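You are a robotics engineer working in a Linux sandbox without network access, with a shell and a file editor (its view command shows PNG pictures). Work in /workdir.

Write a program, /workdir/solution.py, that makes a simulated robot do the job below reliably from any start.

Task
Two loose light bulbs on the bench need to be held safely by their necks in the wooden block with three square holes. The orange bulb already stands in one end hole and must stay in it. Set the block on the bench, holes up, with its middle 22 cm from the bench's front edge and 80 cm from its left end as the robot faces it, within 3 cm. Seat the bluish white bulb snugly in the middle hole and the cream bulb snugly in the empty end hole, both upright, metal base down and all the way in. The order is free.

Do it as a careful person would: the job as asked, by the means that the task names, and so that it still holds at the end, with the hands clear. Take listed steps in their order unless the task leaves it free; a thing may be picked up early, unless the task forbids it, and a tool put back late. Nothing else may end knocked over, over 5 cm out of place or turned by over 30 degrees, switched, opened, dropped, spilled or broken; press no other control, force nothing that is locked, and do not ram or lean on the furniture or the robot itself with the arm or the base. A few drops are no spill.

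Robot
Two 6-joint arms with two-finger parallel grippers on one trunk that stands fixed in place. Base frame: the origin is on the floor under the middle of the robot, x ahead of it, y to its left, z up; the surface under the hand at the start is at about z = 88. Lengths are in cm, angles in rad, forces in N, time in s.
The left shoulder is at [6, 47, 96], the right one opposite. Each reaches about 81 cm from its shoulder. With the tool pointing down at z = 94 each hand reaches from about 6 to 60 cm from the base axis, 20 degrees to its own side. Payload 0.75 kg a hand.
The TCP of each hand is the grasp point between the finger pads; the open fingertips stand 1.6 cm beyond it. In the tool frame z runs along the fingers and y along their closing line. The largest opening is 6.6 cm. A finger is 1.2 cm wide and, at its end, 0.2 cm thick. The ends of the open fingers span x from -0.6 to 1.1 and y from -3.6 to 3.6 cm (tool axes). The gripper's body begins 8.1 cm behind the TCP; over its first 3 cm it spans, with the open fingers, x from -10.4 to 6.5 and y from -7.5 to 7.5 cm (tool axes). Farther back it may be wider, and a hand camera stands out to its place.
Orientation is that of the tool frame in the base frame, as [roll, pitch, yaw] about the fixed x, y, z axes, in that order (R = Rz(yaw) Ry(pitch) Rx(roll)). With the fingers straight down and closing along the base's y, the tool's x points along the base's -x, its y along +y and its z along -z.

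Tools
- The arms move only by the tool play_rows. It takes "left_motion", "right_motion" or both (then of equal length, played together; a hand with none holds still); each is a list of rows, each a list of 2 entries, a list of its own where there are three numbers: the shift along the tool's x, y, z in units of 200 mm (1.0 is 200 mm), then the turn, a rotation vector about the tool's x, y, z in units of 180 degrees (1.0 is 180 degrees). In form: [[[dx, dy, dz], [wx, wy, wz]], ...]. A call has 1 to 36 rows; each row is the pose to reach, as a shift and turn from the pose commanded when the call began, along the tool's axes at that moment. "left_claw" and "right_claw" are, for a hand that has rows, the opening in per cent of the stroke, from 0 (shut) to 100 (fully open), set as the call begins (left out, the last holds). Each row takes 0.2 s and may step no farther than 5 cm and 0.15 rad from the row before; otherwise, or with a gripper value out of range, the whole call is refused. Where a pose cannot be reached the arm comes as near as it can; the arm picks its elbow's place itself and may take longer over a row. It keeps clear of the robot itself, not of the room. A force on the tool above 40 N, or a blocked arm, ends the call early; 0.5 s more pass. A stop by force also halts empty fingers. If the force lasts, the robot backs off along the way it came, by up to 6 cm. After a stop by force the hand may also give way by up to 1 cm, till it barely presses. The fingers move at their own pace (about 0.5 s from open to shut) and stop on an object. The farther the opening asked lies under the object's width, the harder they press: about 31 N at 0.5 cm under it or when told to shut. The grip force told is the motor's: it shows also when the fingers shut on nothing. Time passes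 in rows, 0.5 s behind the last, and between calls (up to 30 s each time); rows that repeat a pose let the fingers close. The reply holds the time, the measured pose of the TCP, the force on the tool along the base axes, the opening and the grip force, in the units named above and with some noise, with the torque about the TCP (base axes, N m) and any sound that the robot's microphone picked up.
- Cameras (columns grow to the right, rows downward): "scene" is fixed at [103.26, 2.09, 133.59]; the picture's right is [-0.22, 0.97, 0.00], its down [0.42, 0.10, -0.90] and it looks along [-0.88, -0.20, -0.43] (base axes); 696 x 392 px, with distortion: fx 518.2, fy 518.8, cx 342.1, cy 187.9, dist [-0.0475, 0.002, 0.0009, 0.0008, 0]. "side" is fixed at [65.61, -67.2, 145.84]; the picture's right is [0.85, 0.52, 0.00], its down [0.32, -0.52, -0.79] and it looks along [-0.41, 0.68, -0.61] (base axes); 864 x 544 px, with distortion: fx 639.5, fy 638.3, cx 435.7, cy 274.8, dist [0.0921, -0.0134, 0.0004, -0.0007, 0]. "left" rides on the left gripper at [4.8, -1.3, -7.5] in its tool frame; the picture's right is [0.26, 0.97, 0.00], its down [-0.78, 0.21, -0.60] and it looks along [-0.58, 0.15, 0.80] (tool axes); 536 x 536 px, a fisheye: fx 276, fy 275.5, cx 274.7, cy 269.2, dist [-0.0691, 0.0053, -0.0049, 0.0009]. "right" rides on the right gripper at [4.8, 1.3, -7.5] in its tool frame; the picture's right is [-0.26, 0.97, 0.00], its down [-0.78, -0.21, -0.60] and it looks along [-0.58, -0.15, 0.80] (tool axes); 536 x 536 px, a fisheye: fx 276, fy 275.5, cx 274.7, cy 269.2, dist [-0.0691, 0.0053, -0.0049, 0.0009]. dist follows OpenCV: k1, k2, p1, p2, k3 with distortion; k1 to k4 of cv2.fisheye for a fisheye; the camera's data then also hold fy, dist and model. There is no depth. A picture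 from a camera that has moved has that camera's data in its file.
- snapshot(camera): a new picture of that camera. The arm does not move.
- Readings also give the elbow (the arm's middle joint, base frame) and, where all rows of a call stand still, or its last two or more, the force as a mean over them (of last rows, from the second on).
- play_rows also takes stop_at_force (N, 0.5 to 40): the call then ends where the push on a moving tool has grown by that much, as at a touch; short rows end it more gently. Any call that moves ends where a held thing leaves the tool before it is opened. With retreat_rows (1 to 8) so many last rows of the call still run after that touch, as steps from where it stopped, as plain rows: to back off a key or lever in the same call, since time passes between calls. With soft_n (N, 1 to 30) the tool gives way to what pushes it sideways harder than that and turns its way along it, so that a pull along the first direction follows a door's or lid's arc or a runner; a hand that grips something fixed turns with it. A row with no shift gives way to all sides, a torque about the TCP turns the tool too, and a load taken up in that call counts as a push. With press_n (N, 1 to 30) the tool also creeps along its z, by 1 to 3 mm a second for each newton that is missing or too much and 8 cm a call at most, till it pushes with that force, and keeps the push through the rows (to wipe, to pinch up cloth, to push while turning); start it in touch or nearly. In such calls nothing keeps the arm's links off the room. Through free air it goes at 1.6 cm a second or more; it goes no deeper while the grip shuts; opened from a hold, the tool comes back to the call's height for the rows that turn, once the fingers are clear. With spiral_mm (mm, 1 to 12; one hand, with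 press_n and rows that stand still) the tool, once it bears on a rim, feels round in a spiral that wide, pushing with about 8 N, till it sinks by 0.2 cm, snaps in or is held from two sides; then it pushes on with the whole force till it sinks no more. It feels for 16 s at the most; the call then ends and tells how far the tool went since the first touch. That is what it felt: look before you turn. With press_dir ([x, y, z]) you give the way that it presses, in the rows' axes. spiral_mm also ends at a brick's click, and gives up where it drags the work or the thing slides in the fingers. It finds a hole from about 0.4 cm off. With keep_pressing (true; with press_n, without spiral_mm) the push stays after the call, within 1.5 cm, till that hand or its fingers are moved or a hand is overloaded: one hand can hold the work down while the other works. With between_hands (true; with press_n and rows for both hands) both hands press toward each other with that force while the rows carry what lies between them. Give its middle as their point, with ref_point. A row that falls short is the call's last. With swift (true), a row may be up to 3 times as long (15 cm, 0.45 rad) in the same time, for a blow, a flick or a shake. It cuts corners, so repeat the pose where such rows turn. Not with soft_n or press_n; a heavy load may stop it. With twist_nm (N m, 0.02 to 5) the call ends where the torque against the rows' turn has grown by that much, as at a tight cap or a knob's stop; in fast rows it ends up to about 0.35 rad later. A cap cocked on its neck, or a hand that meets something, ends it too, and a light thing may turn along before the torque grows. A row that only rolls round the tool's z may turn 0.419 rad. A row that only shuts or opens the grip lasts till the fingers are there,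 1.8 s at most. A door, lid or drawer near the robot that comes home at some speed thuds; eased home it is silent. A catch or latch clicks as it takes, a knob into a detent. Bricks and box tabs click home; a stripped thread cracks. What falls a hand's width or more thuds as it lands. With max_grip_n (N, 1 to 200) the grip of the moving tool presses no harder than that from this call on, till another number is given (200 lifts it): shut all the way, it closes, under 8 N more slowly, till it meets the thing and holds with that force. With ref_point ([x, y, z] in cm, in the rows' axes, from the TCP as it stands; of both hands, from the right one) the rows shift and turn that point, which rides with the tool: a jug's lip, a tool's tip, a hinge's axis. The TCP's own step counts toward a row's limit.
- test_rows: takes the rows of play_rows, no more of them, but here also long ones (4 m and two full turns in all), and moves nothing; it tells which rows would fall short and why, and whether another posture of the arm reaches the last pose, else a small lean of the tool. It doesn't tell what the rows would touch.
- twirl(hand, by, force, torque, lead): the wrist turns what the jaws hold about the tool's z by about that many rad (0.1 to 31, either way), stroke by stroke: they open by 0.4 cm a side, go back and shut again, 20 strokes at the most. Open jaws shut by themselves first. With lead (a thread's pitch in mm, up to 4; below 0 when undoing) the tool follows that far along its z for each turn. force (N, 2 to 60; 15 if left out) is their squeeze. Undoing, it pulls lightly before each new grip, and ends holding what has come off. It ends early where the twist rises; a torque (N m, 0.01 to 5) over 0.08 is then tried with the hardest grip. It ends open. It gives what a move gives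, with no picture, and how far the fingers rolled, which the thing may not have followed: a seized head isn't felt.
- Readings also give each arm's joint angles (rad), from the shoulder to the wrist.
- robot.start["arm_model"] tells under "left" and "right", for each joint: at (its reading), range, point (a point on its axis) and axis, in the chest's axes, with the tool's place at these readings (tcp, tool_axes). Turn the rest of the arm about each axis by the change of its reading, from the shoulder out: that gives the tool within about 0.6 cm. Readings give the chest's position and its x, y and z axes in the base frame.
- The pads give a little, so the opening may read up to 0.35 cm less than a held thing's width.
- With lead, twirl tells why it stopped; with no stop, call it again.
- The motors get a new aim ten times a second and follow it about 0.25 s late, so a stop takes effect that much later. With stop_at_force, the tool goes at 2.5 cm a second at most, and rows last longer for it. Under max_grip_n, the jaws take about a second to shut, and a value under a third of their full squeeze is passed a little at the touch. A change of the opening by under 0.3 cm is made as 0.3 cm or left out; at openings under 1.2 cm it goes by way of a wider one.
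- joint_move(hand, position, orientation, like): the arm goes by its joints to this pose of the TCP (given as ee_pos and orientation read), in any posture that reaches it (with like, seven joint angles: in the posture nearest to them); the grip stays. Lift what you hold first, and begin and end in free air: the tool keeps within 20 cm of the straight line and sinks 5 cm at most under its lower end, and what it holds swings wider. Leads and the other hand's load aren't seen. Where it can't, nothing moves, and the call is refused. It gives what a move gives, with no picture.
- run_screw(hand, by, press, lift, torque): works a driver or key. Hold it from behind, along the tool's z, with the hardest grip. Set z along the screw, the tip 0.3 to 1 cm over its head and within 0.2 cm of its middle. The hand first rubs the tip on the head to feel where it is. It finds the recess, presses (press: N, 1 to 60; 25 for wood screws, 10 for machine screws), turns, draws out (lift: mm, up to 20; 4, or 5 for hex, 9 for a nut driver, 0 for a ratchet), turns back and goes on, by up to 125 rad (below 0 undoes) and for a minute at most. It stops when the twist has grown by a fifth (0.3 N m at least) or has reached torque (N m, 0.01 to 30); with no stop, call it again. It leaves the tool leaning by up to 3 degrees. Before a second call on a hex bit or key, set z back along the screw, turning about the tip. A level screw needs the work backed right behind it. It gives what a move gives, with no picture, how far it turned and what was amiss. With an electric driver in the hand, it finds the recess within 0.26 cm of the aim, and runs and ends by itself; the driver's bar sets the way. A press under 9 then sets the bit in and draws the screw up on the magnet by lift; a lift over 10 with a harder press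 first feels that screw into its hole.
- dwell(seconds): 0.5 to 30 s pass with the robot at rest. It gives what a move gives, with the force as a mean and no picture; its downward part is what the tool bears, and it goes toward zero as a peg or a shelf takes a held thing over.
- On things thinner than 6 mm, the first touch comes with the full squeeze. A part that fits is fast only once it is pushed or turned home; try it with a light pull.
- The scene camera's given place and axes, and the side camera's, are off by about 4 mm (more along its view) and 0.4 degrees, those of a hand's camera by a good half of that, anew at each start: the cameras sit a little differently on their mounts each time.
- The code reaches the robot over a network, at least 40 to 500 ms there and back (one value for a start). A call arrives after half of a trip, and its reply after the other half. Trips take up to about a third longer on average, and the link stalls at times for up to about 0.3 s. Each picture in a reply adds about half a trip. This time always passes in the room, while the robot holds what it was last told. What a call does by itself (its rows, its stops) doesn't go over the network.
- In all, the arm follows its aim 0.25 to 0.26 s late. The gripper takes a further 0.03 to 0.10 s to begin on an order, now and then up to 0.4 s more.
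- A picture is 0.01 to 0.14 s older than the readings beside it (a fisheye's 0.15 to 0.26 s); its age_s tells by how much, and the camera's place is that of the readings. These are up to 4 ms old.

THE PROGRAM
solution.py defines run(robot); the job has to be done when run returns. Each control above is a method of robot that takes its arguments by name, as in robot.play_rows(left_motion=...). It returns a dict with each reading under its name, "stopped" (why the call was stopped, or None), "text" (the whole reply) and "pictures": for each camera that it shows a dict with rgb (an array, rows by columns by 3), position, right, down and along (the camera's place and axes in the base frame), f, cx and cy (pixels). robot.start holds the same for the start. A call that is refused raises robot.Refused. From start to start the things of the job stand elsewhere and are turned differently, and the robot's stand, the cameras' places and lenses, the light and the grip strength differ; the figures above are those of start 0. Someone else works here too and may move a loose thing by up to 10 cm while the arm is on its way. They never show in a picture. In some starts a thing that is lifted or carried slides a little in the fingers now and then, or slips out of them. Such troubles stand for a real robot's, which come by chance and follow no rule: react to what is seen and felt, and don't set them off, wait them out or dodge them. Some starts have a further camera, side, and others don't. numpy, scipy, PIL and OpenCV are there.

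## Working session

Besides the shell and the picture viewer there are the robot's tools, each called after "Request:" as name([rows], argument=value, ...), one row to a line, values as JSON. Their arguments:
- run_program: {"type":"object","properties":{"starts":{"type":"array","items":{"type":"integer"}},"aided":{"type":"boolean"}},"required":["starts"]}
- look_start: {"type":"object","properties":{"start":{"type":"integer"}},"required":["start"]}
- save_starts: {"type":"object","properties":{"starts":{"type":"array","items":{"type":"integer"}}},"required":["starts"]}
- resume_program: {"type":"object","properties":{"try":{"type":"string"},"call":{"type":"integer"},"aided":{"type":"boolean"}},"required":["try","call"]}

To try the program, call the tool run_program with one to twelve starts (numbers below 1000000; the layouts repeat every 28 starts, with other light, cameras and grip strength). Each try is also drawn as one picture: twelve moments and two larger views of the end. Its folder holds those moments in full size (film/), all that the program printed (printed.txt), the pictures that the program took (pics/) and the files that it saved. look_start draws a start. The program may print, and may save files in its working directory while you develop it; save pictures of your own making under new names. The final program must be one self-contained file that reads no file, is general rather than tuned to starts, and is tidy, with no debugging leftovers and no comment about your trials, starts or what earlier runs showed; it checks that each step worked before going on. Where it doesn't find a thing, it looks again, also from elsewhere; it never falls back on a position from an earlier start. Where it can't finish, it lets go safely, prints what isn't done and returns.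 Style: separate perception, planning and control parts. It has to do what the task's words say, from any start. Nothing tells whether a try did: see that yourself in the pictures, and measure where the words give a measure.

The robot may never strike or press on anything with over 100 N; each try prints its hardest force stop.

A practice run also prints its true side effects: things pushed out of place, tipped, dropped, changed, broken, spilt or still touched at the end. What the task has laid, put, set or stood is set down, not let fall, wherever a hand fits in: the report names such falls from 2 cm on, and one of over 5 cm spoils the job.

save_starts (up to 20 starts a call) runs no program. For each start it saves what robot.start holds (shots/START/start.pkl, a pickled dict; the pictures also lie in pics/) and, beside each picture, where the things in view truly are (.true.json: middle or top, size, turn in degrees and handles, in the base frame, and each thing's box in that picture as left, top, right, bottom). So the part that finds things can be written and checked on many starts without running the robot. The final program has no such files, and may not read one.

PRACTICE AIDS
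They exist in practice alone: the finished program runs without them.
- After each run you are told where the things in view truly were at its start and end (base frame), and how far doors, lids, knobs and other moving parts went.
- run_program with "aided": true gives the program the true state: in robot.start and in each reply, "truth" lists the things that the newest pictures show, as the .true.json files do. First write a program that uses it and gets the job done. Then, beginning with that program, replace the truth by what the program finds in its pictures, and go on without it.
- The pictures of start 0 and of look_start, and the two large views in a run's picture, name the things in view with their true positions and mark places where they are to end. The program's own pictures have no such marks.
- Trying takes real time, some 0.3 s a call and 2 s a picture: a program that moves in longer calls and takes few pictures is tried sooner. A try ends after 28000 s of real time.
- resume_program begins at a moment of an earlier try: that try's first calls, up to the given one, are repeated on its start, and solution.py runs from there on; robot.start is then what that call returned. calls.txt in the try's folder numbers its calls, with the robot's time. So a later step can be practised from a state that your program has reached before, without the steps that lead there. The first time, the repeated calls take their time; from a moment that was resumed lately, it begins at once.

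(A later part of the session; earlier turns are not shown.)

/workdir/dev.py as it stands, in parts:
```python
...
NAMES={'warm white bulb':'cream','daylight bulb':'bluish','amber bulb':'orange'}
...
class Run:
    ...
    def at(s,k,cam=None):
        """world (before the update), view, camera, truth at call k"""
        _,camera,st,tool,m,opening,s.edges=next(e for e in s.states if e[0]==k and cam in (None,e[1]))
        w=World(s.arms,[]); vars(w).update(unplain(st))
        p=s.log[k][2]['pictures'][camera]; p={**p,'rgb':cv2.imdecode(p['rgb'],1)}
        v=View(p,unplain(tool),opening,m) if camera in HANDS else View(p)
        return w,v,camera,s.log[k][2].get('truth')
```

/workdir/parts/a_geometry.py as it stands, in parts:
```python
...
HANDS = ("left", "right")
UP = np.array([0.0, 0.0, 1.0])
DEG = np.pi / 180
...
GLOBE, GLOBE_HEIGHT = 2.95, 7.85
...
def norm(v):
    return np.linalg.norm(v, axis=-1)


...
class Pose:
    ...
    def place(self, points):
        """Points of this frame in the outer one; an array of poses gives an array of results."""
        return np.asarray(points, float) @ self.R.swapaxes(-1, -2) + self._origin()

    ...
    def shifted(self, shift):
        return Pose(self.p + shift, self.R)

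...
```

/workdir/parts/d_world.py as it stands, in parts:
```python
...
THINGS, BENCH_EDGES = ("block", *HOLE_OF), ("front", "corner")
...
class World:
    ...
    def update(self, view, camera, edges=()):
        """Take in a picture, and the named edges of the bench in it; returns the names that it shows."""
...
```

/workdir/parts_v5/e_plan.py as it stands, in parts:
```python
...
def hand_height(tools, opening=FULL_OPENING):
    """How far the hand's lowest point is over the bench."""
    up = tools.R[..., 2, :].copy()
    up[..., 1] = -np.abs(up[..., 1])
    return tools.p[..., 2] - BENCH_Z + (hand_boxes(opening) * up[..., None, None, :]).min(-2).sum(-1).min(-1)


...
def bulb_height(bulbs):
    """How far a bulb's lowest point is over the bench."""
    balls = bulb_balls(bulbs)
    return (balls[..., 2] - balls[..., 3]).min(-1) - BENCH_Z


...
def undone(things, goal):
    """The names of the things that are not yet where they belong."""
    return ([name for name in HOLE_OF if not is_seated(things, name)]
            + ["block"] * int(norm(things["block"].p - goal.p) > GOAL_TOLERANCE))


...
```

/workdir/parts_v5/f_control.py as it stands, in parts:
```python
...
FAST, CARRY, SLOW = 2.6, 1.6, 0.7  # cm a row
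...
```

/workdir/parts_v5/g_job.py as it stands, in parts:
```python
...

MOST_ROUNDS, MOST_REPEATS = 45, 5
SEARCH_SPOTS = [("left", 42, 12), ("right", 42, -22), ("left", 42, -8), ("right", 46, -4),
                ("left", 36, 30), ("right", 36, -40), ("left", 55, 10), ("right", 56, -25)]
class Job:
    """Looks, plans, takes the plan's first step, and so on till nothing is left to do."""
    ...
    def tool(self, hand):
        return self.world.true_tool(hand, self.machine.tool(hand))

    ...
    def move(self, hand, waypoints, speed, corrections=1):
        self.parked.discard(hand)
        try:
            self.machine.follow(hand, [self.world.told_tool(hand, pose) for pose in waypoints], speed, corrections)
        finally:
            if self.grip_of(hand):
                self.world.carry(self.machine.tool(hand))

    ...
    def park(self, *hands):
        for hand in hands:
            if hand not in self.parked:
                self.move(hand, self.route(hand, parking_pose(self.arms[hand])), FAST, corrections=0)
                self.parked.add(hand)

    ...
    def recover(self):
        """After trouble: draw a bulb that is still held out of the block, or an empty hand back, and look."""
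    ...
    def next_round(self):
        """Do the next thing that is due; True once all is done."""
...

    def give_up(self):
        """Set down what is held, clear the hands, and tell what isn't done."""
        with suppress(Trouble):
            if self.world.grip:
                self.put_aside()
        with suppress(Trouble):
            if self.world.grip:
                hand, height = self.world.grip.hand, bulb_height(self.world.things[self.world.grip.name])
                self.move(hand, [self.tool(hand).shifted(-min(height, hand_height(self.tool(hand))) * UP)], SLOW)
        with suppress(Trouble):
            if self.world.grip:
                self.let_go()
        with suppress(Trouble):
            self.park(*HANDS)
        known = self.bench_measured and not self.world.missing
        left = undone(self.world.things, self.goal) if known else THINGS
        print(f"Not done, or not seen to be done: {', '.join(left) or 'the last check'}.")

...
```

```bash
cd /workdir && cat > t27.py <<'EOF'
# redo all looks of runs with the current code; report wrong sightings and changes: t27.py glob
from dev import *
for d in sorted(glob.glob('/workdir/runs/'+sys.argv[1])):
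    R=Run(d.split('/')[-1]); n=0; bad=0; t0=time.time()
    for i,e in enumerate(R.states):
        k,cam=e[0],e[1]
        if e[6]: continue
        w,v,c,T=R.at(k,cam)
        if not T: continue
        before=set(w.missing); seen=w.update(v,c); n+=1
        tr={NAMES.get(x['name'],x['name']):x for x in T}
        for nm in seen:
            p=w.things[nm]
            if nm=='block':
                x=tr.get('bulb holding block')
                if not x: continue
                err=norm(p.p[:2]-x['centre'][:2]); dl=0
            elif nm in tr:
                x=tr[nm]; err=norm(p.p-(GLOBE_HEIGHT-5.3)*p.z-x['centre']); dl=abs(p.lean/DEG-x.get('tilt',0))
            else: continue
            if err>1.5 or dl>12: bad+=1; print('  WRONG',d.split('/')[-1],k,c,nm,round(err,1),round(dl),flush=True)
        if i+1<len(R.states):
            nxt=R.states[i+1][2]['missing']
            lost=set(w.missing)-set(nxt)
            if lost: print('  STILL MISSING',d.split('/')[-1],k,c,lost,flush=True)
    print(d.split('/')[-1],n,'looks',bad,'bad',f'{time.time()-t0:.0f}s',flush=True)
EOF
export OMP_NUM_THREADS=1
(python3 t27.py '018_*' > tmp/r18.txt 2>&1 &) ; (python3 t27.py '019_*' > tmp/r19.txt 2>&1 &); cat parts/e_plan.py
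```

```text
# ======================================================================================
# Planning: what an arm reaches and what a hand touches
# ======================================================================================

EASY_REACH, WORKING_REACH, FULL_REACH = 49.0, 58.5, 59.8
WRIST_PITCH_RANGE, FOREARM_ROLL_LIMIT, WRIST_ROLL_LIMIT = (0.22, 2.16), 2.4, 2.98
HAND_BODY = np.array([  # rail, camera, bracket and wrist: low and high corner, one side of y
    [[-3.2, 0, -10.5], [3.2, 7.7, -7.5]], [[3.0, 0, -9.5], [6.5, 2.6, -6.8]],
    [[-10.8, 0, -15.0], [-3.0, 2.8, -7.5]], [[-3.5, 0, -23.0], [3.5, 4.0, -10.5]]])


def limit_cost(*margins):
    """0 while all margins are over 1, rising steeply under that, and infinite from 0 down."""
    margin = np.min(margins, axis=0)
    return np.where(margin > 0, 4 * np.clip(1 - margin, 0, 1) ** 2, np.inf)


def strain(arm, tools, reach=WORKING_REACH):
    """0 for an easy pose, more for a stretched or twisted arm, infinite beyond its limits."""
    wrists = arm.wrists(tools)
    forearm_roll, pitch, wrist_roll = np.abs(np.moveaxis(arm.postures(tools)[..., 3:], -1, 0))
    return ((np.maximum(norm(wrists) - EASY_REACH, 0) / 7) ** 2 + 2 * np.maximum(0.6 - pitch, 0)
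            + 0.1 * forearm_roll ** 2 + 0.03 * wrist_roll ** 2
            + limit_cost((reach - norm(wrists)) / 3, (norm(wrists[..., :2]) - 12) / 3,
                         (pitch - WRIST_PITCH_RANGE[0]) / 0.2, (WRIST_PITCH_RANGE[1] - pitch) / 0.15,
                         (FOREARM_ROLL_LIMIT - forearm_roll) / 0.4, (WRIST_ROLL_LIMIT - wrist_roll) / 0.2))


def can_follow(arm, tools):
    """Whether the arm can go along these close poses without a joint flipping over."""
    reach = max(FULL_REACH, norm(arm.wrists(tools[0])) + 0.3)
    smooth = np.all(np.abs(np.diff(arm.postures(tools)[:, 3:], axis=0)) < 0.7)
    return smooth and np.all(np.isfinite(strain(arm, tools, reach))[3:])


@cache
def hand_boxes(opening):
    cuts = [1.9, 0.6, -0.8, -2.2, -3.6, -5.2, -7.5]
    slices = []
    for front, rear in zip(cuts, cuts[1:]):
        depth = min(1.6 - (front + rear) / 2, 7.0)
        slices.append([[-0.6 - 0.2 * depth, opening / 2, rear], [0.9 + 0.3 * depth, opening / 2 + 0.35 + 0.33 * depth, front]])
    return np.concatenate([slices, HAND_BODY])


def hand_height(tools, opening=FULL_OPENING):
    """How far the hand's lowest point is over the bench."""
    up = tools.R[..., 2, :].copy()
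    up[..., 1] = -np.abs(up[..., 1])
    return tools.p[..., 2] - BENCH_Z + (hand_boxes(opening) * up[..., None, None, :]).min(-2).sum(-1).min(-1)


def hand_gap(tools, balls, opening=FULL_OPENING):
    """The least distance between the hand and the balls."""
    centres = tools.local(balls[:, :3])[..., None, :]
    centres[..., 1] = np.abs(centres[..., 1])
    low, high = hand_boxes(opening).swapaxes(0, 1)
    outside = np.maximum(np.maximum(low - centres, centres - high), 0)
    return (np.sqrt(np.einsum("...i,...i", outside, outside).min(-1)) - balls[:, 3]).min(-1, initial=np.inf)


def ball_gap(moving, balls):
    """The least distance between each set of moving balls and the other balls."""
    distances = norm(moving[..., None, :3] - balls[:, :3]) - moving[..., 3:] - balls[:, 3]
    return distances.min((-1, -2), initial=np.inf)


def bulb_height(bulbs):
    """How far a bulb's lowest point is over the bench."""
    balls = bulb_balls(bulbs)
    return (balls[..., 2] - balls[..., 3]).min(-1) - BENCH_Z


def tightness(gap):
    return 0.6 * np.maximum(2 - gap, 0) ** 2 + limit_cost((gap + 0.1) / 0.5)


def awkwardness(arm, sweeps, balls):
    """The cost of each row of tool poses: how strained the arm is and how near the hand comes to things."""
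    cost = strain(arm, sweeps).max(-1) + limit_cost(hand_height(sweeps).min(-1) / 0.5)
    possible = np.isfinite(cost)
    cost[possible] += tightness(hand_gap(sweeps[possible], balls).min(-1))
    return cost


# ======================================================================================
# Planning: routes
# ======================================================================================

CLEAR_HEIGHT = PLATE + PROFILE[-1, 0] + 2.5
CARRY_HEIGHT, SAFE_FALL = 1.5, 5.0
SIGHT_IN_TOOL = unit([-0.25, 0, 1])


def route_gap(tools, things, in_hand):
    """How near the hand, and the bulb in it, come to the things and the bench at each pose."""
    balls = balls_of(things)
    gap = np.minimum(hand_gap(tools, balls), hand_height(tools) + 1.5)
    if in_hand is None:
        return gap
    bulbs = tools @ in_hand
    return np.min([gap, ball_gap(bulb_balls(bulbs), balls) + 0.7, bulb_height(bulbs) + 1.5], 0)


def route_choices(arm, start, end, in_hand):
    """Ways between two poses, the lowest first: an empty hand goes over everything, a bulb needn't."""
    def at_least(tools, height):
        lowest = hand_height(tools)
        if in_hand is not None:
            lowest = np.minimum(lowest, bulb_height(tools @ in_hand))
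        return tools.shifted(np.maximum(height - lowest, 0)[..., None] * UP)

    if in_hand is None and norm(end.p - start.p) < 8:
        yield [start, end]
    low = [] if in_hand is None else [CARRY_HEIGHT, BLOCK_HEIGHT + CARRY_HEIGHT]
    for height in low + [CLEAR_HEIGHT + extra for extra in (0, 4, 8, 13)]:
        a, b = at_least(start, height), at_least(end, height)
        middles = [along_path([a, b], 6, 0.3), arm.tools(np.linspace(arm.postures(a), arm.postures(b), 9))]
        for distance, azimuth in itertools.product((5, 9, 14) if height in low else (), np.arange(0, 360, 30) * DEG):
            aside = distance * level(azimuth)
            for corners in ([Pose([*b.p[:2], a.p[2]] + aside, b.R), b.shifted(aside)], [(a + (b - a) / 2).shifted(aside)]):
                middles.append([a, *corners, b])
        for middle in middles:
            yield [start, *at_least(along_path(middle, 20, 0.3), height), end]


def plan_route(arm, start, end, things, in_hand=None):
    """The cost and the waypoints of the way that best combines being short, low and clear of the things."""
    ample = min(2.5, route_gap(stacked([start, end]), things, in_hand).min())
    least = min(ample - 0.3, 0.3)
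    best_cost, best = np.inf, None
    for waypoints in route_choices(arm, start, end, in_hand):
        tools = along_path(waypoints, 1.5, 0.12)
        cost = 0.02 * (norm(np.diff(tools.p, axis=0)).sum() - norm(end.p - start.p))
        if in_hand is not None:
            heights = bulb_height(tools @ in_hand)
            cost += 0.04 * np.mean(heights) + 0.4 * max(heights.max() - SAFE_FALL, 0)
        if cost < best_cost and can_follow(arm, tools):
            gap = route_gap(tools, things, in_hand).min()
            cost += np.inf if gap < least else max(ample - gap, 0) ** 2 / max(gap, 0.3)
            if cost < best_cost:
                best_cost, best = cost, waypoints
        if best_cost < 0.35:
            break
    return best_cost, best


def in_legs(waypoints, length=13.0):
    """A path cut into legs, between which there is time for a look."""
    poses = along_path(waypoints, 1.0, 0.1)
    return [list(poses[leg]) for leg in np.array_split(np.arange(1, len(poses)), int(len(poses) / length) + 1)]


def hovering(tool):
    """The pose raised till the hand is over all things."""
    return tool.shifted(np.maximum(CLEAR_HEIGHT - hand_height(tool), 0)[..., None] * UP)


def parking_pose(arm):
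    heading = -np.sign(arm.shoulder[1]) * 10 * DEG
    return Pose(arm.shoulder + 28 * level(heading) + 16 * UP, pointing(heading, 15 * DEG))


def look_pose(arm, point, distance, tilt):
    """A pose over all things from which the hand's camera sees a point just beyond the fingertips,
    from this distance or more; None if there is none."""
    tilts = tilt + np.array([0, 10, -10, 20, 30]) * DEG
    tools = Pose(point, pointing(azimuth_of(point - arm.shoulder), tilts)) @ Pose(-CAMERA_IN_TOOL)
    sight = tools.R @ SIGHT_IN_TOOL
    distances = np.maximum(distance, (hand_height(tools) - CLEAR_HEIGHT) / sight[:, 2])
    tools = tools.shifted(-distances[:, None] * sight)
    cost = strain(arm, tools) + np.abs(tilts - tilt)
    return tools[np.argmin(cost)] if np.isfinite(cost.min()) else None


# ======================================================================================
# Planning: the steps of the job
# ======================================================================================

GOAL_FROM_FRONT, GOAL_FROM_LEFT, GOAL_TOLERANCE = 22.0, 80.0, 1.1
GLOBE_IN_TOOL = np.array([0.2, 0.0, -0.2])
BULB_TILTS = np.array([45, 35, 55, 62]) * DEG
LYING_TILTS = np.array([-43, -33, -23, -14, 0, 15, 30, 45]) * DEG
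BLOCK_TILTS = np.array([35, 44, 51]) * DEG
HEADINGS = Pose(np.zeros(3), turn(np.outer(np.arange(0, 360, 6) * DEG, UP)))
BACK_OFF = 7.0
SEAT_COST, STAND_COST, LAY_COST, DRAG_COST, SETBACK_COST = 2.0, 3.2, 4.5, 2.0, 2.5
MOST_STATES = 150


@dataclass
class Step:
    """Take a thing with the tool at one pose and bring it by way of a path to the last pose in it."""
    cost: float
    hand: str = None
    name: str = None
    take: Pose = None
    path: list = None
    in_hand: Pose = None


def goal_of(front, corner):
    """The block's place, with x pointing away from the bench's front edge."""
    leftward = unit(corner.p - front.p)
    inward = np.cross(leftward, UP)
    return on_bench(*(corner.p + GOAL_FROM_FRONT * inward - GOAL_FROM_LEFT * leftward)[:2], azimuth_of(inward))


def undone(things, goal):
    """The names of the things that are not yet where they belong."""
    return ([name for name in HOLE_OF if not is_seated(things, name)]
            + ["block"] * int(norm(things["block"].p - goal.p) > GOAL_TOLERANCE))


def hold_costs(arm, tools, others):
    """The cost of taking or leaving a bulb with the tool at each of these poses."""
    backed = tools.backed(BACK_OFF)
    sweeps = stacked([tools, tools.backed(BACK_OFF / 2), backed, backed.shifted(4 * UP), tools.shifted(3.5 * UP)])
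    sweeps = Pose(sweeps.p.swapaxes(0, 1), sweeps.R.swapaxes(0, 1))
    return awkwardness(arm, sweeps, balls_of(others)) + 4 * np.abs(tools.R[:, 2, 1])


def bulb_holds(bulb):
    """Sets of tool poses that grip the globe; all poses of a set give the same grip."""
    if bulb.lean < 45 * DEG:
        orientations = [(bulb @ HEADINGS).R @ pointing(0, tilt) for tilt in BULB_TILTS]
    else:
        rolls = turn(np.outer(np.array([0, 12, -12, 24, -24]) * DEG, bulb.z))
        orientations = [rolls @ pointing(azimuth_of(bulb.z) + twist * DEG, tilt)
                        for twist in (0, 20, -20, 180, 160, -160) for tilt in LYING_TILTS]
    return [Pose(bulb.p, R) @ Pose(-GLOBE_IN_TOOL) for R in orientations]


def block_holds():
    """The tool's poses in the block's frame that grip a collar from outside."""
    return stacked([Pose([x, 0, BLOCK_HEIGHT] - 1.2 * level(azimuth), pointing(azimuth, tilt))
                    for x in HOLE_OF.values() for azimuth in np.arange(4) * np.pi / 2 for tilt in BLOCK_TILTS])


class Planner:
    """Searches for the cheapest series of steps that seats the bulbs and brings the block to the goal.
    Where reach or room is short, it takes the block or a bulb to some other place first. A step is
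    worked out in drafts of rising cost, and only as long as it may still be the best."""

    def __init__(self, arms, goal, steps_taken=0, setbacks=()):
        self.arms, self.goal, self.setbacks = arms, goal, setbacks
        self.detour_cost = 0.4 * max(steps_taken - 4, 0)
        self.block_holds = block_holds()

    def plan(self, start, grip=None, only_put_aside=False):
        """The steps, beginning with any grip that a hand has. Where none do the whole job, those that
        do the most of it; None if none are of any use."""
        order, queue, visited = itertools.count(), [], set()
        lying = [name for name in HOLE_OF if start[name].lean > 45 * DEG]

        def remaining_cost(things):
            return 2.5 * len(undone(things, self.goal)) + 4 * sum(things[name] is start[name] for name in lying)

        def consider(steps, things, drafts, remaining):
            estimate = sum(step.cost for step in steps) + remaining
            if np.isfinite(estimate):
                heapq.heappush(queue, (estimate, next(order), steps, things, drafts, remaining))

        def expand(steps, choices):
            for after, alternatives in choices:
                remaining = remaining_cost(after)
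                for drafts in alternatives:
                    consider([*steps, next(drafts)], after, drafts, remaining)

        expand([], self._choices(start, grip, may_seat=not only_put_aside))
        least_remaining, best = np.inf if grip else remaining_cost(start), None
        while queue and len(visited) < MOST_STATES:
            _, _, steps, things, drafts, remaining = heapq.heappop(queue)
            key = np.round([[*pose.p, *10 * pose.z, 10 * pose.R[0, 0] * (name == "block")]
                            for name, pose in things.items()]).astype(int).tobytes()
            if key in visited:
                continue
            if draft := next(drafts, None):
                consider([*steps[:-1], draft], things, drafts, remaining)
                continue
            if only_put_aside or not undone(things, self.goal):
                return steps
            if remaining < least_remaining:
                least_remaining, best = remaining, steps
            visited.add(key)
            expand(steps, self._choices(things))
        return best

    def _distrust(self, tools):
        """The cost of trying again where it has gone wrong with the tool at nearly these poses."""
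        return sum(SETBACK_COST * (norm(tools.p - pose.p) < 3) * (norm(norm(tools.R - pose.R)) < 0.5)
                   for pose in self.setbacks)

    def _choices(self, things, grip=None, may_seat=True):
        """For each next move: the things after it, and the drafts of each way to make it."""
        for name in [grip.name] if grip else [name for name in HOLE_OF if not is_seated(things, name)]:
            others = without(things, name)
            grips = [(0, grip, None)] if grip else list(self._grips(things[name], name, others))
            places = [(SEAT_COST, seated_bulb(things["block"], name))] * may_seat
            for cost, place in places + list(self._spare_places(things[name], others)):
                cost += 0.005 * norm(place.p - things[name].p)
                after = {**things, name: place}
                yield after, [self._carry(cost + take_cost, way, take, things[name], after)
                              for take_cost, way, take in grips if shows_hole(way.in_hand) or not is_seated(after, name)]
        for block in () if grip else self._block_places(things["block"]):
            yield with_block_at(things, block), [self._drag(things, block)]

    def _grips(self, bulb, name, others):
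        """The ways to take a bulb, each as its cost, the grip and the tool's pose."""
        for (hand, arm), tools in itertools.product(self.arms.items(), bulb_holds(bulb)):
            costs = hold_costs(arm, tools, others) + self._distrust(tools)
            take = tools[np.argmin(costs)]
            in_hand = take.inverse() @ bulb
            if np.isfinite(costs.min()):
                yield costs.min() + 0.6 * norm(in_hand.z - pointing(0, BULB_TILTS[0])[2]), Grip(hand, name, in_hand), take

    def _spare_places(self, bulb, others):
        """Free places to stand a bulb, and to lay one that doesn't stand so that it is easy to take."""
        spots = [standing_bulb(self.goal.p[0] + x, y) for x, y in itertools.product((-12, -6, 0), range(-36, 37, 8))]
        balls = balls_of(others)
        yield from ((STAND_COST + self.detour_cost, spot) for spot in spots if ball_gap(bulb_balls(spot), balls) > 3)
        for arm in self.arms.values() if bulb.lean > 45 * DEG else ():
            lying = [lying_bulb(*spot.p[:2], azimuth_of(spot.p - arm.shoulder) + side * 70 * DEG)
                     for spot in sorted(spots, key=lambda spot: abs(norm(spot.p - arm.shoulder) - 38)) for side in (1, -1)]
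            free = (place for place in lying if ball_gap(bulb_balls(place), balls) > 5)
            yield from ((LAY_COST + self.detour_cost, place) for place in itertools.islice(free, 6))

    def _carry(self, cost, grip, take, bulb, after):
        yield Step(cost)
        arm, others = self.arms[grip.hand], without(after, grip.name)
        tools = after[grip.name] @ HEADINGS @ grip.in_hand.inverse()
        costs = hold_costs(arm, tools, others) + self._distrust(tools)
        leave = tools[np.argmin(costs)]
        yield Step(cost + costs.min())
        lift = (BLOCK_HEIGHT - PLATE) * is_seated(after, grip.name) + CARRY_HEIGHT
        route_cost, _ = plan_route(arm, bulb @ grip.in_hand.inverse(), leave.shifted(lift * UP), others, grip.in_hand)
        yield Step(cost + costs.min() + route_cost, grip.hand, grip.name, take, [leave @ grip.in_hand], grip.in_hand)

    def _block_places(self, block):
        lengthwise = self.goal.yaw + np.pi / 2 * np.sign(wrapped(block.yaw - self.goal.yaw))
        places = [(*self.goal.p[:2], lengthwise + twist * DEG) for twist in (0, -15, 15)]
        places += [(self.goal.p[0] + x, y, lengthwise + twist * DEG)
                   for x, y, twist in itertools.product((-10, -4), range(-15, 20, 8), (0, -20))]
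        return [on_bench(*place) for place in places if norm(place[:2] - block.p[:2]) > GOAL_TOLERANCE]

    def _block_paths(self, start, end):
        """Paths that first draw the block out from the other things at the back of the bench."""
        clear_x = self.goal.p[0] + 2
        for x in sorted({min(start.p[0], clear_x), end.p[0], self.goal.p[0] - 8}, reverse=True):
            drawn = start.shifted([x - start.p[0], 0, 0])
            yield [start, drawn, end]
            if abs(x - end.p[0]) > 2:
                yield [start, drawn, end.shifted([x - end.p[0], 0, 0]), end]

    def _drag(self, things, end):
        start = things["block"]
        base_cost = DRAG_COST + 1.5 * abs(np.cos(end.yaw - self.goal.yaw)) + self.detour_cost * (norm(end.p - self.goal.p) > 1)
        yield Step(base_cost + 0.015 * norm(end.p - start.p))
        riders = {name: start.inverse() @ pose for name, pose in things.items() if name == "block" or is_seated(things, name)}
        own, loose = balls_of(riders), balls_of(without(things, *riders))
        paths = []
        for path in self._block_paths(start, end):
            blocks = along_path(path, 2.0, 0.12)
            travel = np.r_[0, np.cumsum(norm(np.diff(blocks.p, axis=0)))]
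            gaps = np.minimum(ball_gap(placed_balls(blocks, own), loose), 10)
            gaps += max(2.2 - gaps[0], 0) * np.maximum(1 - travel / 6, 0)
            paths.append((base_cost + tightness(gaps.min() - 0.8) + 0.015 * travel[-1], path[1:], blocks))
        yield Step(min(cost for cost, _, _ in paths))
        steps = [Step(np.inf)]
        for hand, arm in self.arms.items():
            for hold in self.block_holds[np.isfinite(strain(arm, start @ self.block_holds) + strain(arm, end @ self.block_holds))]:
                entry = stacked([hold.backed(BACK_OFF * share) for share in (0, 0.5, 1)])
                gripped = (own[:, 2] < BLOCK_HEIGHT) & (np.abs(own[:, 0] - hold.p[0]) < 4)
                hold_cost = 0.5 * tightness(hand_gap(entry, own[~gripped]).min()) + self._distrust(start @ hold)
                for cost, path, blocks in paths:
                    if cost + hold_cost < min(step.cost for step in steps):
                        sweep = joined([start @ entry, blocks @ hold, end @ entry])[None]
                        steps.append(Step(cost + hold_cost + awkwardness(arm, sweep, loose)[0], hand, "block", start @ hold, path))
        yield min(steps, key=lambda step: step.cost)
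```

```bash
cd /workdir && cat parts/f_control.py; sed -n 1,48p parts/a_geometry.py; sed -n '/^def block_boxes/,$p' parts/a_geometry.py; cat tmp/r18.txt tmp/r19.txt
```

```text
# ======================================================================================
# Control
# ======================================================================================

FAST, CARRY, SLOW = 2.6, 1.6, 0.7  # cm a row
ROWS_PER_CALL, MOST_ROWS = 22, 36
DEAD_BANDS = np.array([0.002, 0, 0.009, 0, 0, 0])
SHOULDER_BAND_PER_CM = 0.0007
MOST_LEAD = 0.08
BULB_GRIP_N, BLOCK_GRIP_N = 15, 25
GRIP_WIDTHS = {"block": (5.5, 6.35), **dict.fromkeys(HOLE_OF, (4.9, 6.0))}


class Trouble(Exception):
    """A step can't go on as planned."""


class Servo:
    """An arm's commands. A soft joint trails its command, so the command keeps its lead, and jumps
    over the friction's dead band wherever the joint is to turn back."""

    def __init__(self, arm, tool):
        self.arm = arm
        self.restart(tool)

    def restart(self, tool):
        self.commanded, self.rising = tool, np.full(6, 0.5)

    def rows(self, tool, poses):
        """The rows that take the tool through the poses, and end with a row at rest."""
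        poses = joined([tool[None], poses])
        postures = self.arm.postures(poses)
        rising = [self.rising]
        for step in wrapped(np.diff(postures, axis=0)):
            rising.append(np.where(np.abs(step) > 0.001, step > 0, rising[-1]))
        bands = DEAD_BANDS + np.outer(norm(self.arm.wrists(poses)[:, :2]), SHOULDER_BAND_PER_CM * np.eye(6)[1])
        lead = np.clip(wrapped(self.arm.postures(self.commanded) - postures[0]), -MOST_LEAD, MOST_LEAD)
        commands = self.arm.tools(postures + lead + rising * bands - rising[0] * bands[0])
        commands = along_path([self.commanded, *commands[1:], commands[-1]], 4.5, 0.14)[1:MOST_ROWS + 1]
        steps = self.commanded.inverse() @ commands
        self.commanded, self.rising = commands[-1], rising[-1]
        return np.stack([steps.p / 20, rotvec(steps.R) / np.pi], 1).tolist()


class Machine:
    """The robot's calls, in terms of the tool's poses as the motors read them."""

    def __init__(self, robot):
        self.robot = robot
        self.readings = start = dict(robot.start)
        chest = Pose(start["chest position"], np.transpose(start["chest axes"]))
        self.arms = {hand: Arm(start["arm_model"][hand], chest) for hand in HANDS}
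        self.servos = {hand: Servo(arm, self.tool(hand)) for hand, arm in self.arms.items()}
        self.fixed_cameras = [camera for camera in start["pictures"] if camera not in HANDS]
        self.mount_errors = {hand: mount_error_of(start["pictures"][hand], self.tool(hand)) for hand in HANDS}

    def tool(self, hand):
        orientation = Rotation.from_euler("xyz", self.readings[f"{hand}_orientation"])
        return Pose(self.readings[f"{hand}_ee_pos"], orientation.as_matrix())

    def opening(self, hand):
        return self.readings[f"{hand}_opening"]

    def view(self, camera, reply=None):
        picture = (reply or self.robot.snapshot(camera=camera))["pictures"][camera]
        if camera in HANDS:
            return View(picture, self.tool(camera), self.opening(camera), self.mount_errors[camera])
        return View(picture)

    def play(self, hand, poses, **options):
        rows = self.servos[hand].rows(self.tool(hand), poses)
        try:
            self.readings.update(self.robot.play_rows(**{f"{hand}_motion": rows}, **options))
            stopped = self.readings["stopped"]
        except self.robot.Refused as refusal:
            stopped = str(refusal)
        if stopped:
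            self.servos[hand].restart(self.tool(hand))
            raise Trouble(f"a move was stopped ({stopped})")

    def follow(self, hand, waypoints, speed, corrections=1):
        """Move through the waypoints. The soft joints rest a little off, which corrections make up for."""
        poses = along_path([self.tool(hand), *waypoints], speed, 0.05 + 0.025 * speed)[1:]
        opening = self.opening(hand)
        for part in np.array_split(np.arange(len(poses)), 1 + len(poses) // ROWS_PER_CALL):
            self.play(hand, poses[part])
            if self.opening(hand) < opening - 1:
                raise Trouble("the held thing slipped out")
        for _ in range(corrections):
            miss = waypoints[-1] - self.tool(hand)
            if norm(miss[:3]) > 0.1 or norm(miss[3:]) > 0.8 * DEG:
                self.follow(hand, waypoints[-1:], speed, 0)

    def set_jaws(self, hand, percent, force):
        self.play(hand, stacked([self.tool(hand)] * 5), max_grip_n=force, **{f"{hand}_claw": percent})
"""Seat two light bulbs in a wooden block and set the block at its place on the bench.

The parts, in order: geometry, perception, planning, control, and the job itself.
Lengths are in cm, angles in rad, and places in the robot's base frame.
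"""
import heapq
import itertools
from collections import Counter
from contextlib import suppress
from dataclasses import dataclass
from functools import cache, partial

import cv2
import numpy as np
from scipy import ndimage
from scipy.spatial.transform import Rotation

# ======================================================================================
# Geometry: poses and the shapes of the things
# ======================================================================================

HANDS = ("left", "right")
UP = np.array([0.0, 0.0, 1.0])
DEG = np.pi / 180
BENCH_Z = 88.0
FULL_OPENING = 6.6
CAMERA_IN_TOOL = np.array([4.8, 0, -7.5])

# The block's frame lies under its middle, x along its length towards the orange bulb.
BLOCK_LENGTH, BLOCK_WIDTH, BLOCK_HEIGHT, PLATE = 24.0, 6.0, 2.8, 0.5
COLLAR, HOLE = 5.9, 3.1
HOLE_OF = {"cream": -8.0, "bluish": 0.0, "orange": 8.0}
BLOCK_BALLS = np.array([[x + a, b, 1.6, 1.3] for x in HOLE_OF.values()
                        for a in (-1.8, 0, 1.8) for b in (-1.8, 0, 1.8) if a or b])

# A bulb's frame lies in the centre of its globe, z pointing away from the metal base.
GLOBE, GLOBE_HEIGHT = 2.95, 7.85
BASE_RADIUS, BASE_LENGTH, FOOT_RADIUS, FOOT_CHAMFER = 1.25, 2.66, 1.16, 0.12
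PROFILE = np.array([  # height over the foot, radius
    [2.7, 1.25], [3.85, 1.48], [4.8, 1.86], [5.85, 2.37], [6.55, 2.7], [7.3, 2.92], [8.0, 3.02],
    [8.75, 2.87], [9.5, 2.61], [10.1, 2.11], [10.6, 1.5], [10.9, 0.76], [11.0, 0.0]])
BULB_BALLS = np.array([[0, 0, z, radius] for z, radius in (
    (0, GLOBE), (-2.3, 2.15), (-3.7, 1.55), (-5.2, BASE_RADIUS), (-6.65, BASE_RADIUS))])
LYING_HEIGHT, LYING_LEAN = 2.85, 78 * DEG
UPRIGHT = 10 * DEG


def unit(v):
def block_boxes():
    """The plate and the bars of the collars, each as its low and high corner."""
    outer, inner = COLLAR / 2, HOLE / 2
    boxes = [[[-BLOCK_LENGTH / 2, -BLOCK_WIDTH / 2, 0], [BLOCK_LENGTH / 2, BLOCK_WIDTH / 2, PLATE]]]
    for x, (a, b) in itertools.product(HOLE_OF.values(), [(-outer, -inner), (inner, outer)]):
        boxes.append([[x + a, -outer, PLATE], [x + b, outer, BLOCK_HEIGHT]])
        boxes.append([[x - inner, a, PLATE], [x + inner, b, BLOCK_HEIGHT]])
    return np.array(boxes, float)


def block_edges(spacing=0.45):
    """Points on the block's sharp edges, and the edges' directions there."""
    def square(x, half_x, half_y, z):
        return [np.array([x + a * half_x, b * half_y, z])
                for a, b in ((-1, -1), (1, -1), (1, 1), (-1, 1))]

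    loops = [square(0, BLOCK_LENGTH / 2, BLOCK_WIDTH / 2, z) for z in (0, PLATE)]
    lines = []
    for x in HOLE_OF.values():
        loops += [square(x, side / 2, side / 2, BLOCK_HEIGHT) for side in (COLLAR, HOLE)]
        lines += [(top - (BLOCK_HEIGHT - PLATE) * UP, top) for top in loops[-2]]
    lines += [(loop[k - 1], loop[k]) for loop in loops for k in range(4)]
    points, directions = [], []
    for a, b in lines:
        count = int(norm(b - a) / spacing)
        points += list(np.linspace(a, b, count + 1)[1:-1])
        directions += [unit(b - a)] * (count - 1)
    return np.array(points), np.array(directions)


BLOCK_BOXES = block_boxes()
BLOCK_EDGES = block_edges()


@dataclass
class Grip:
    """A hand's hold on a thing, with the thing's pose in the tool's frame."""
    hand: str
    name: str
    in_hand: Pose


def shows_base(in_hand):
    """Whether the hand's camera sees a held bulb's base beside its globe."""
    return in_hand.z @ unit(CAMERA_IN_TOOL - in_hand.p) < np.cos(42 * DEG) and in_hand.z[0] < 0


def shows_hole(in_hand):
    """Whether the hand's camera also sees the block under that base."""
    return shows_base(in_hand) and in_hand.z[2] < -np.cos(68 * DEG)


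# ======================================================================================
# Geometry: the arms
# ======================================================================================

TOOL_IN_WRIST = np.array([[0, 0, 1], [0, 1, 0], [-1, 0, 0]])


def pointing(azimuth, tilt):
    """The tool's orientation with level jaws, the fingers tilted from straight down towards an
    azimuth and the camera under them."""
    angles = np.stack(np.broadcast_arrays(azimuth, np.pi - tilt), -1)
    return Rotation.from_euler("ZY", angles.reshape(-1, 2)).as_matrix().reshape(angles.shape[:-1] + (3, 3))


def opposite_angle(a, b, c):
    """The angle of a triangle that lies opposite its side c."""
    return np.arccos(np.clip((a ** 2 + b ** 2 - c ** 2) / (2 * a * b), -1, 1))


class Arm:
    """An arm's kinematics. A posture is the arm's azimuth, the upper arm's rise, the elbow's inner
    angle, the forearm's roll, and the wrist's pitch and roll."""

    def __init__(self, model, chest):
        points = np.array(model["point"], float)
        self.shoulder = chest.place(points[1])
        self.upper_arm, self.forearm = norm(points[3] - points[1]), norm(points[5] - points[3])
        self.hand = norm(model["tcp"] - points[5])

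    def wrists(self, tools):
        """The wrist's places, from the shoulder."""
        return tools.backed(self.hand).p - self.shoulder

    def postures(self, tools):
        x, y, z = self.wrists(tools).reshape(-1, 3).T
        span = norm(np.column_stack([x, y, z]))
        azimuth, elbow = np.arctan2(y, x), opposite_angle(self.upper_arm, self.forearm, span)
        rise = np.arcsin(z / span) + opposite_angle(self.upper_arm, span, self.forearm)
        forearm = Rotation.from_euler("ZY", np.column_stack([azimuth, np.pi - rise - elbow])).as_matrix()
        m = forearm.swapaxes(1, 2) @ tools.R.reshape(-1, 3, 3) @ TOOL_IN_WRIST.T
        angles = [azimuth, rise, elbow, np.arctan2(m[:, 1, 0], -m[:, 2, 0]),
                  np.arccos(np.clip(m[:, 0, 0], -1, 1)), np.arctan2(m[:, 0, 1], m[:, 0, 2])]
        return np.column_stack(angles).reshape(tools.p.shape[:-1] + (6,))

    def tools(self, postures):
        azimuth, rise, elbow = np.moveaxis(postures[..., :3], -1, 0)
        upper_arm, forearm = (Rotation.from_euler("ZY", np.stack([azimuth, dip], -1)).as_matrix()
                              for dip in (-rise, np.pi - rise - elbow))
        wrist = self.shoulder + self.upper_arm * upper_arm[..., 0] + self.forearm * forearm[..., 0]
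        joints = Rotation.from_euler("XYX", postures[..., 3:]).as_matrix()
        return Pose(wrist, forearm @ joints @ TOOL_IN_WRIST).backed(-self.hand)

    def jacobian(self, tool):
        """How the tool shifts and turns with each joint."""
        posture = self.postures(tool)
        return np.column_stack([self.tools(posture + step) - self.tools(posture) for step in 1e-4 * np.eye(6)]) / 1e-4
```

```bash
cd /workdir && python3 - <<'EOF'
p='parts/g_job.py'; s=open(p).read()
a=s.index('    def give_up(self):')
s=s[:a]+'''    def lower_held(self):
        """Lower the hand till it or what it holds is on the bench."""
        hand, name = self.world.grip.hand, self.world.grip.name
        height = 0 if name == "block" else min(bulb_height(self.world.things[name]), hand_height(self.tool(hand)))
        self.move(hand, [self.tool(hand).shifted(-height * UP)], SLOW)

    def give_up(self):
        """Set down what is held, clear the hands, and tell what isn't done."""
        for release in (self.put_aside, self.lower_held, self.let_go):
            if self.world.grip:
                with suppress(Exception):
                    release()
        for hand in HANDS:
            with suppress(Exception):
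                self.park(hand)
        left = self.world.missing | set(undone(self.world.things, self.goal) if self.bench_measured else THINGS)
        print(f"Not done, or not seen to be done: {', '.join(TASKS[name] for name in sorted(left)) or 'the last check'}.")

    def run(self):
        troubles = Counter()
        for _ in range(MOST_ROUNDS):
            try:
                if self.next_round():
                    print("Done: the bulbs are seated and the block is at its place.")
                    return
            except Exception as trouble:
                print(f"Planning anew: {trouble}.")
                troubles[str(trouble)] += 1
                if troubles[str(trouble)] > 1:
                    self.setbacks += self.tried
                with suppress(Exception):
                    self.recover()
                if max(troubles.values()) > MOST_REPEATS:
                    break
        self.give_up()


def run(robot):
    Job(robot).run()
'''
s=s.replace('''MOST_ROUNDS, MOST_REPEATS = 45, 5
''','''TASKS = {"block": "setting the block at its place", "bluish": "seating the bluish white bulb",
         "cream": "seating the cream bulb", "orange": "keeping the orange bulb in its hole"}
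MOST_ROUNDS, MOST_REPEATS = 45, 5
''')
open(p,'w').write(s)
EOF
cat parts/zz_debug.py; cat tmp/r18.txt tmp/r19.txt; python3 -m pyflakes --version; awk 'length>120 {print FILENAME": "FNR": "length}' parts/[a-g]_*.py
```

```text
# ---------------- development only ----------------
import pickle, time, traceback
_T = {'warm white bulb': 'cream', 'daylight bulb': 'bluish', 'amber bulb': 'orange', 'bulb holding block': 'block'}
class Recorder:
    def __init__(self, robot):
        self.r, self.Refused, self.start = robot, robot.Refused, robot.start
        self.log = [('start', {}, self.pack(robot.start))]
        self.truth = robot.start.get('truth'); self.t = robot.start.get('time_s', 0); self.n = 0; self.pics = 0
    def pack(self, reply):
        out = dict(reply)
        out['pictures'] = {c: {**p, 'rgb': cv2.imencode('.png', np.asarray(p['rgb'], np.uint8))[1]} for c, p in reply.get('pictures', {}).items()}
        return out
    def __getattr__(self, name):
        def call(**kw):
            reply = getattr(self.r, name)(**kw)
            self.n += 1; self.pics += name == 'snapshot'
            self.log.append((name, kw, self.pack(reply)))
            if name == 'snapshot': self.truth = reply.get('truth')
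            self.t = reply.get('time_s', self.t)
            if reply.get('stopped'): dbg('   STOPPED', reply['stopped'])
            if 'heard' in reply.get('text', ''): dbg('   HEARD', [l for l in reply['text'].split('\n') if 'heard' in l])
            if 'out of reach' in reply.get('text', ''): dbg('   REACH', [l[:150] for l in reply['text'].split('\n') if 'out of reach' in l])
            return reply
        def guarded(**kw):
            try: return call(**kw)
            except self.Refused as e: dbg('   REFUSED', e); raise
        return guarded
_S = {}
def dbg(*a):
    r = _S.get('rec')
    print(f'[{r.n:3d} {r.t:5.0f}]' if r else '', *a, file=_S['out'], flush=True)
def _f(v, n=1): return '[' + ' '.join(f'{x:.{n}f}' for x in np.ravel(v)) + ']'
def _pose(p): return f'{_f(p.p)} az{azimuth_of(p.z)/DEG:.0f} tilt{np.arccos(-p.z[2])/DEG:.0f}'
def _state(world, seen=()):
    T = {_T[t['name']]: t for t in _S['rec'].truth or [] if t['name'] in _T}
    out = []
    for n, p in world.things.items():
        if n not in seen and n not in world.missing: continue
        c = p.p + [0, 0, 1.4] if n == 'block' else p.p - (GLOBE_HEIGHT - 5.3) * p.z
        s = f"{n[:2]}{'?' if n in world.missing else ''}{_f(c)}" + (f'y{p.yaw/DEG:.0f}' if n == 'block' else f'l{p.lean/DEG:.0f}' if p.lean > 0.01 else '')
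        if n in T: s += f"e{_f(c - T[n]['centre'])}" + (f"{wrapped(2*(p.yaw-T[n]['yaw']*DEG))/2/DEG:+.0f}" if n == 'block' else f"L{T[n]['tilt']}" if T[n].get('tilt') else '')
        out.append(s)
    return ' '.join(out)
def _wrap(cls, name, before=None, after=None):
    f = getattr(cls, name)
    def g(self, *a, **k):
        if before: before(self, *a, **k)
        t = time.process_time()
        r = f(self, *a, **k)
        if after: after(self, r, time.process_time() - t, *a, **k)
        return r
    setattr(cls, name, g)
def _plain(o):
    if isinstance(o, Pose): return ('Pose', o.p.copy(), o.R.copy())
    if isinstance(o, Grip): return ('Grip', o.hand, o.name, _plain(o.in_hand))
    if isinstance(o, Belief): return ('Belief', list(o.pick), o.covariance.copy())
    if isinstance(o, dict): return {k: _plain(v) for k, v in o.items() if k != 'arms'}
    if isinstance(o, set): return set(o)
    return o
_S['states'] = []
def _pre(self, view, camera, edges=()):
    m = _S['job'].machine
    _S['states'].append((_S['rec'].n, camera, _plain(vars(self)), _plain(view.tool), m.mount_errors.get(camera), m.readings.get(camera + '_opening'), list(edges)))
def _upd(self, seen, dt, view, camera, edges=()):
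    extra = f' J{_f(self.errors["joints", camera]/DEG)} flex{_f(self.errors[camera][:3])}' if camera in HANDS else ''
    if self.grip and self.grip.name != 'block': extra += f' inhand{_f(self.grip.in_hand.p,2)} ax{_f(self.grip.in_hand.z,2)}'
    dbg(f'  look {camera} {dt:.1f}s', _state(self, seen), extra)
_wrap(World, 'update', before=_pre, after=_upd)
_wrap(Planner, 'plan', after=lambda self, steps, dt, *a, **k: dbg(f'PLAN {dt:.1f}s', ' | '.join(f'{s.hand} {s.name} c{s.cost:.1f} take {_pose(s.take) if s.take else None} to {_f(s.path[-1].p)}' for s in steps or [])))
_wrap(Machine, 'follow', after=lambda self, r, dt, hand, w, speed, corrections=1: corrections and dbg(f'   moved {hand} {_pose(self.tool(hand))} miss{_f((w[-1]-self.tool(hand))[:3],2)} F{_f(self.readings[hand+"_force"],0)}'))
_wrap(Machine, 'set_jaws', after=lambda self, r, dt, hand, *a: dbg(f'   jaws {hand} {self.opening(hand)} F{_f(self.readings[hand+"_force"],0)}'))
for _n in [n for n, v in vars(Job).items() if callable(v) and n in ('take', 'lift_bulb', 'put_bulb', 'drag_block', 'let_go', 'recover', 'check_result', 'put_aside', 'give_up')]:
    _wrap(Job, _n, before=lambda self, *a, _n=_n, **k: dbg(_n.upper()))
_wrap(Job, 'sight_edge', after=lambda self, e, dt, name, *a: dbg(' edge', name, e[1] and (_f(e[1].p), f'{e[1].yaw/DEG:.1f}')))
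_wrap(Job, 'measure_bench', after=lambda self, e, dt: dbg('GOAL', _f(self.goal.p), f'{self.goal.yaw/DEG:.1f}'))
_wrap(Job, 'check_result', after=lambda self, e, dt: dbg('RESULT goal', _f(self.goal.p), 'block', _f(self.world.things['block'].p)))
_init = Trouble.__init__
Trouble.__init__ = lambda self, *a: (dbg('TROUBLE', *a), _init(self, *a))[1]
def run(robot):
    _S['out'] = open('log.txt', 'w') if not getattr(type(robot), 'replay', False) else __import__('sys').stdout
    _S['rec'] = rec = Recorder(robot); _S['states'] = []
    try:
        _S['job'] = job = Job(rec)
        dbg('mount', {h: _f(m, 2) for h, m in job.machine.mount_errors.items()})
        job.run()
    except Exception:
        dbg(traceback.format_exc()); print(traceback.format_exc()[-600:])
    finally:
        dbg('END pics', rec.pics)
        if not getattr(type(robot), 'replay', False):
            pickle.dump(rec.log, open('log.pkl', 'wb')); pickle.dump(_S['states'], open('states.pkl', 'wb'))
parts/d_world.py: 246: 125
parts/e_plan.py: 44: 127
parts/e_plan.py: 123: 123
parts/e_plan.py: 306: 121
parts/e_plan.py: 317: 122
parts/e_plan.py: 326: 123
parts/e_plan.py: 359: 127
parts/e_plan.py: 361: 126
parts/e_plan.py: 373: 131
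parts/e_plan.py: 380: 131
parts/g_job.py: 353: 122
python3.13: No module named pyflakes
```

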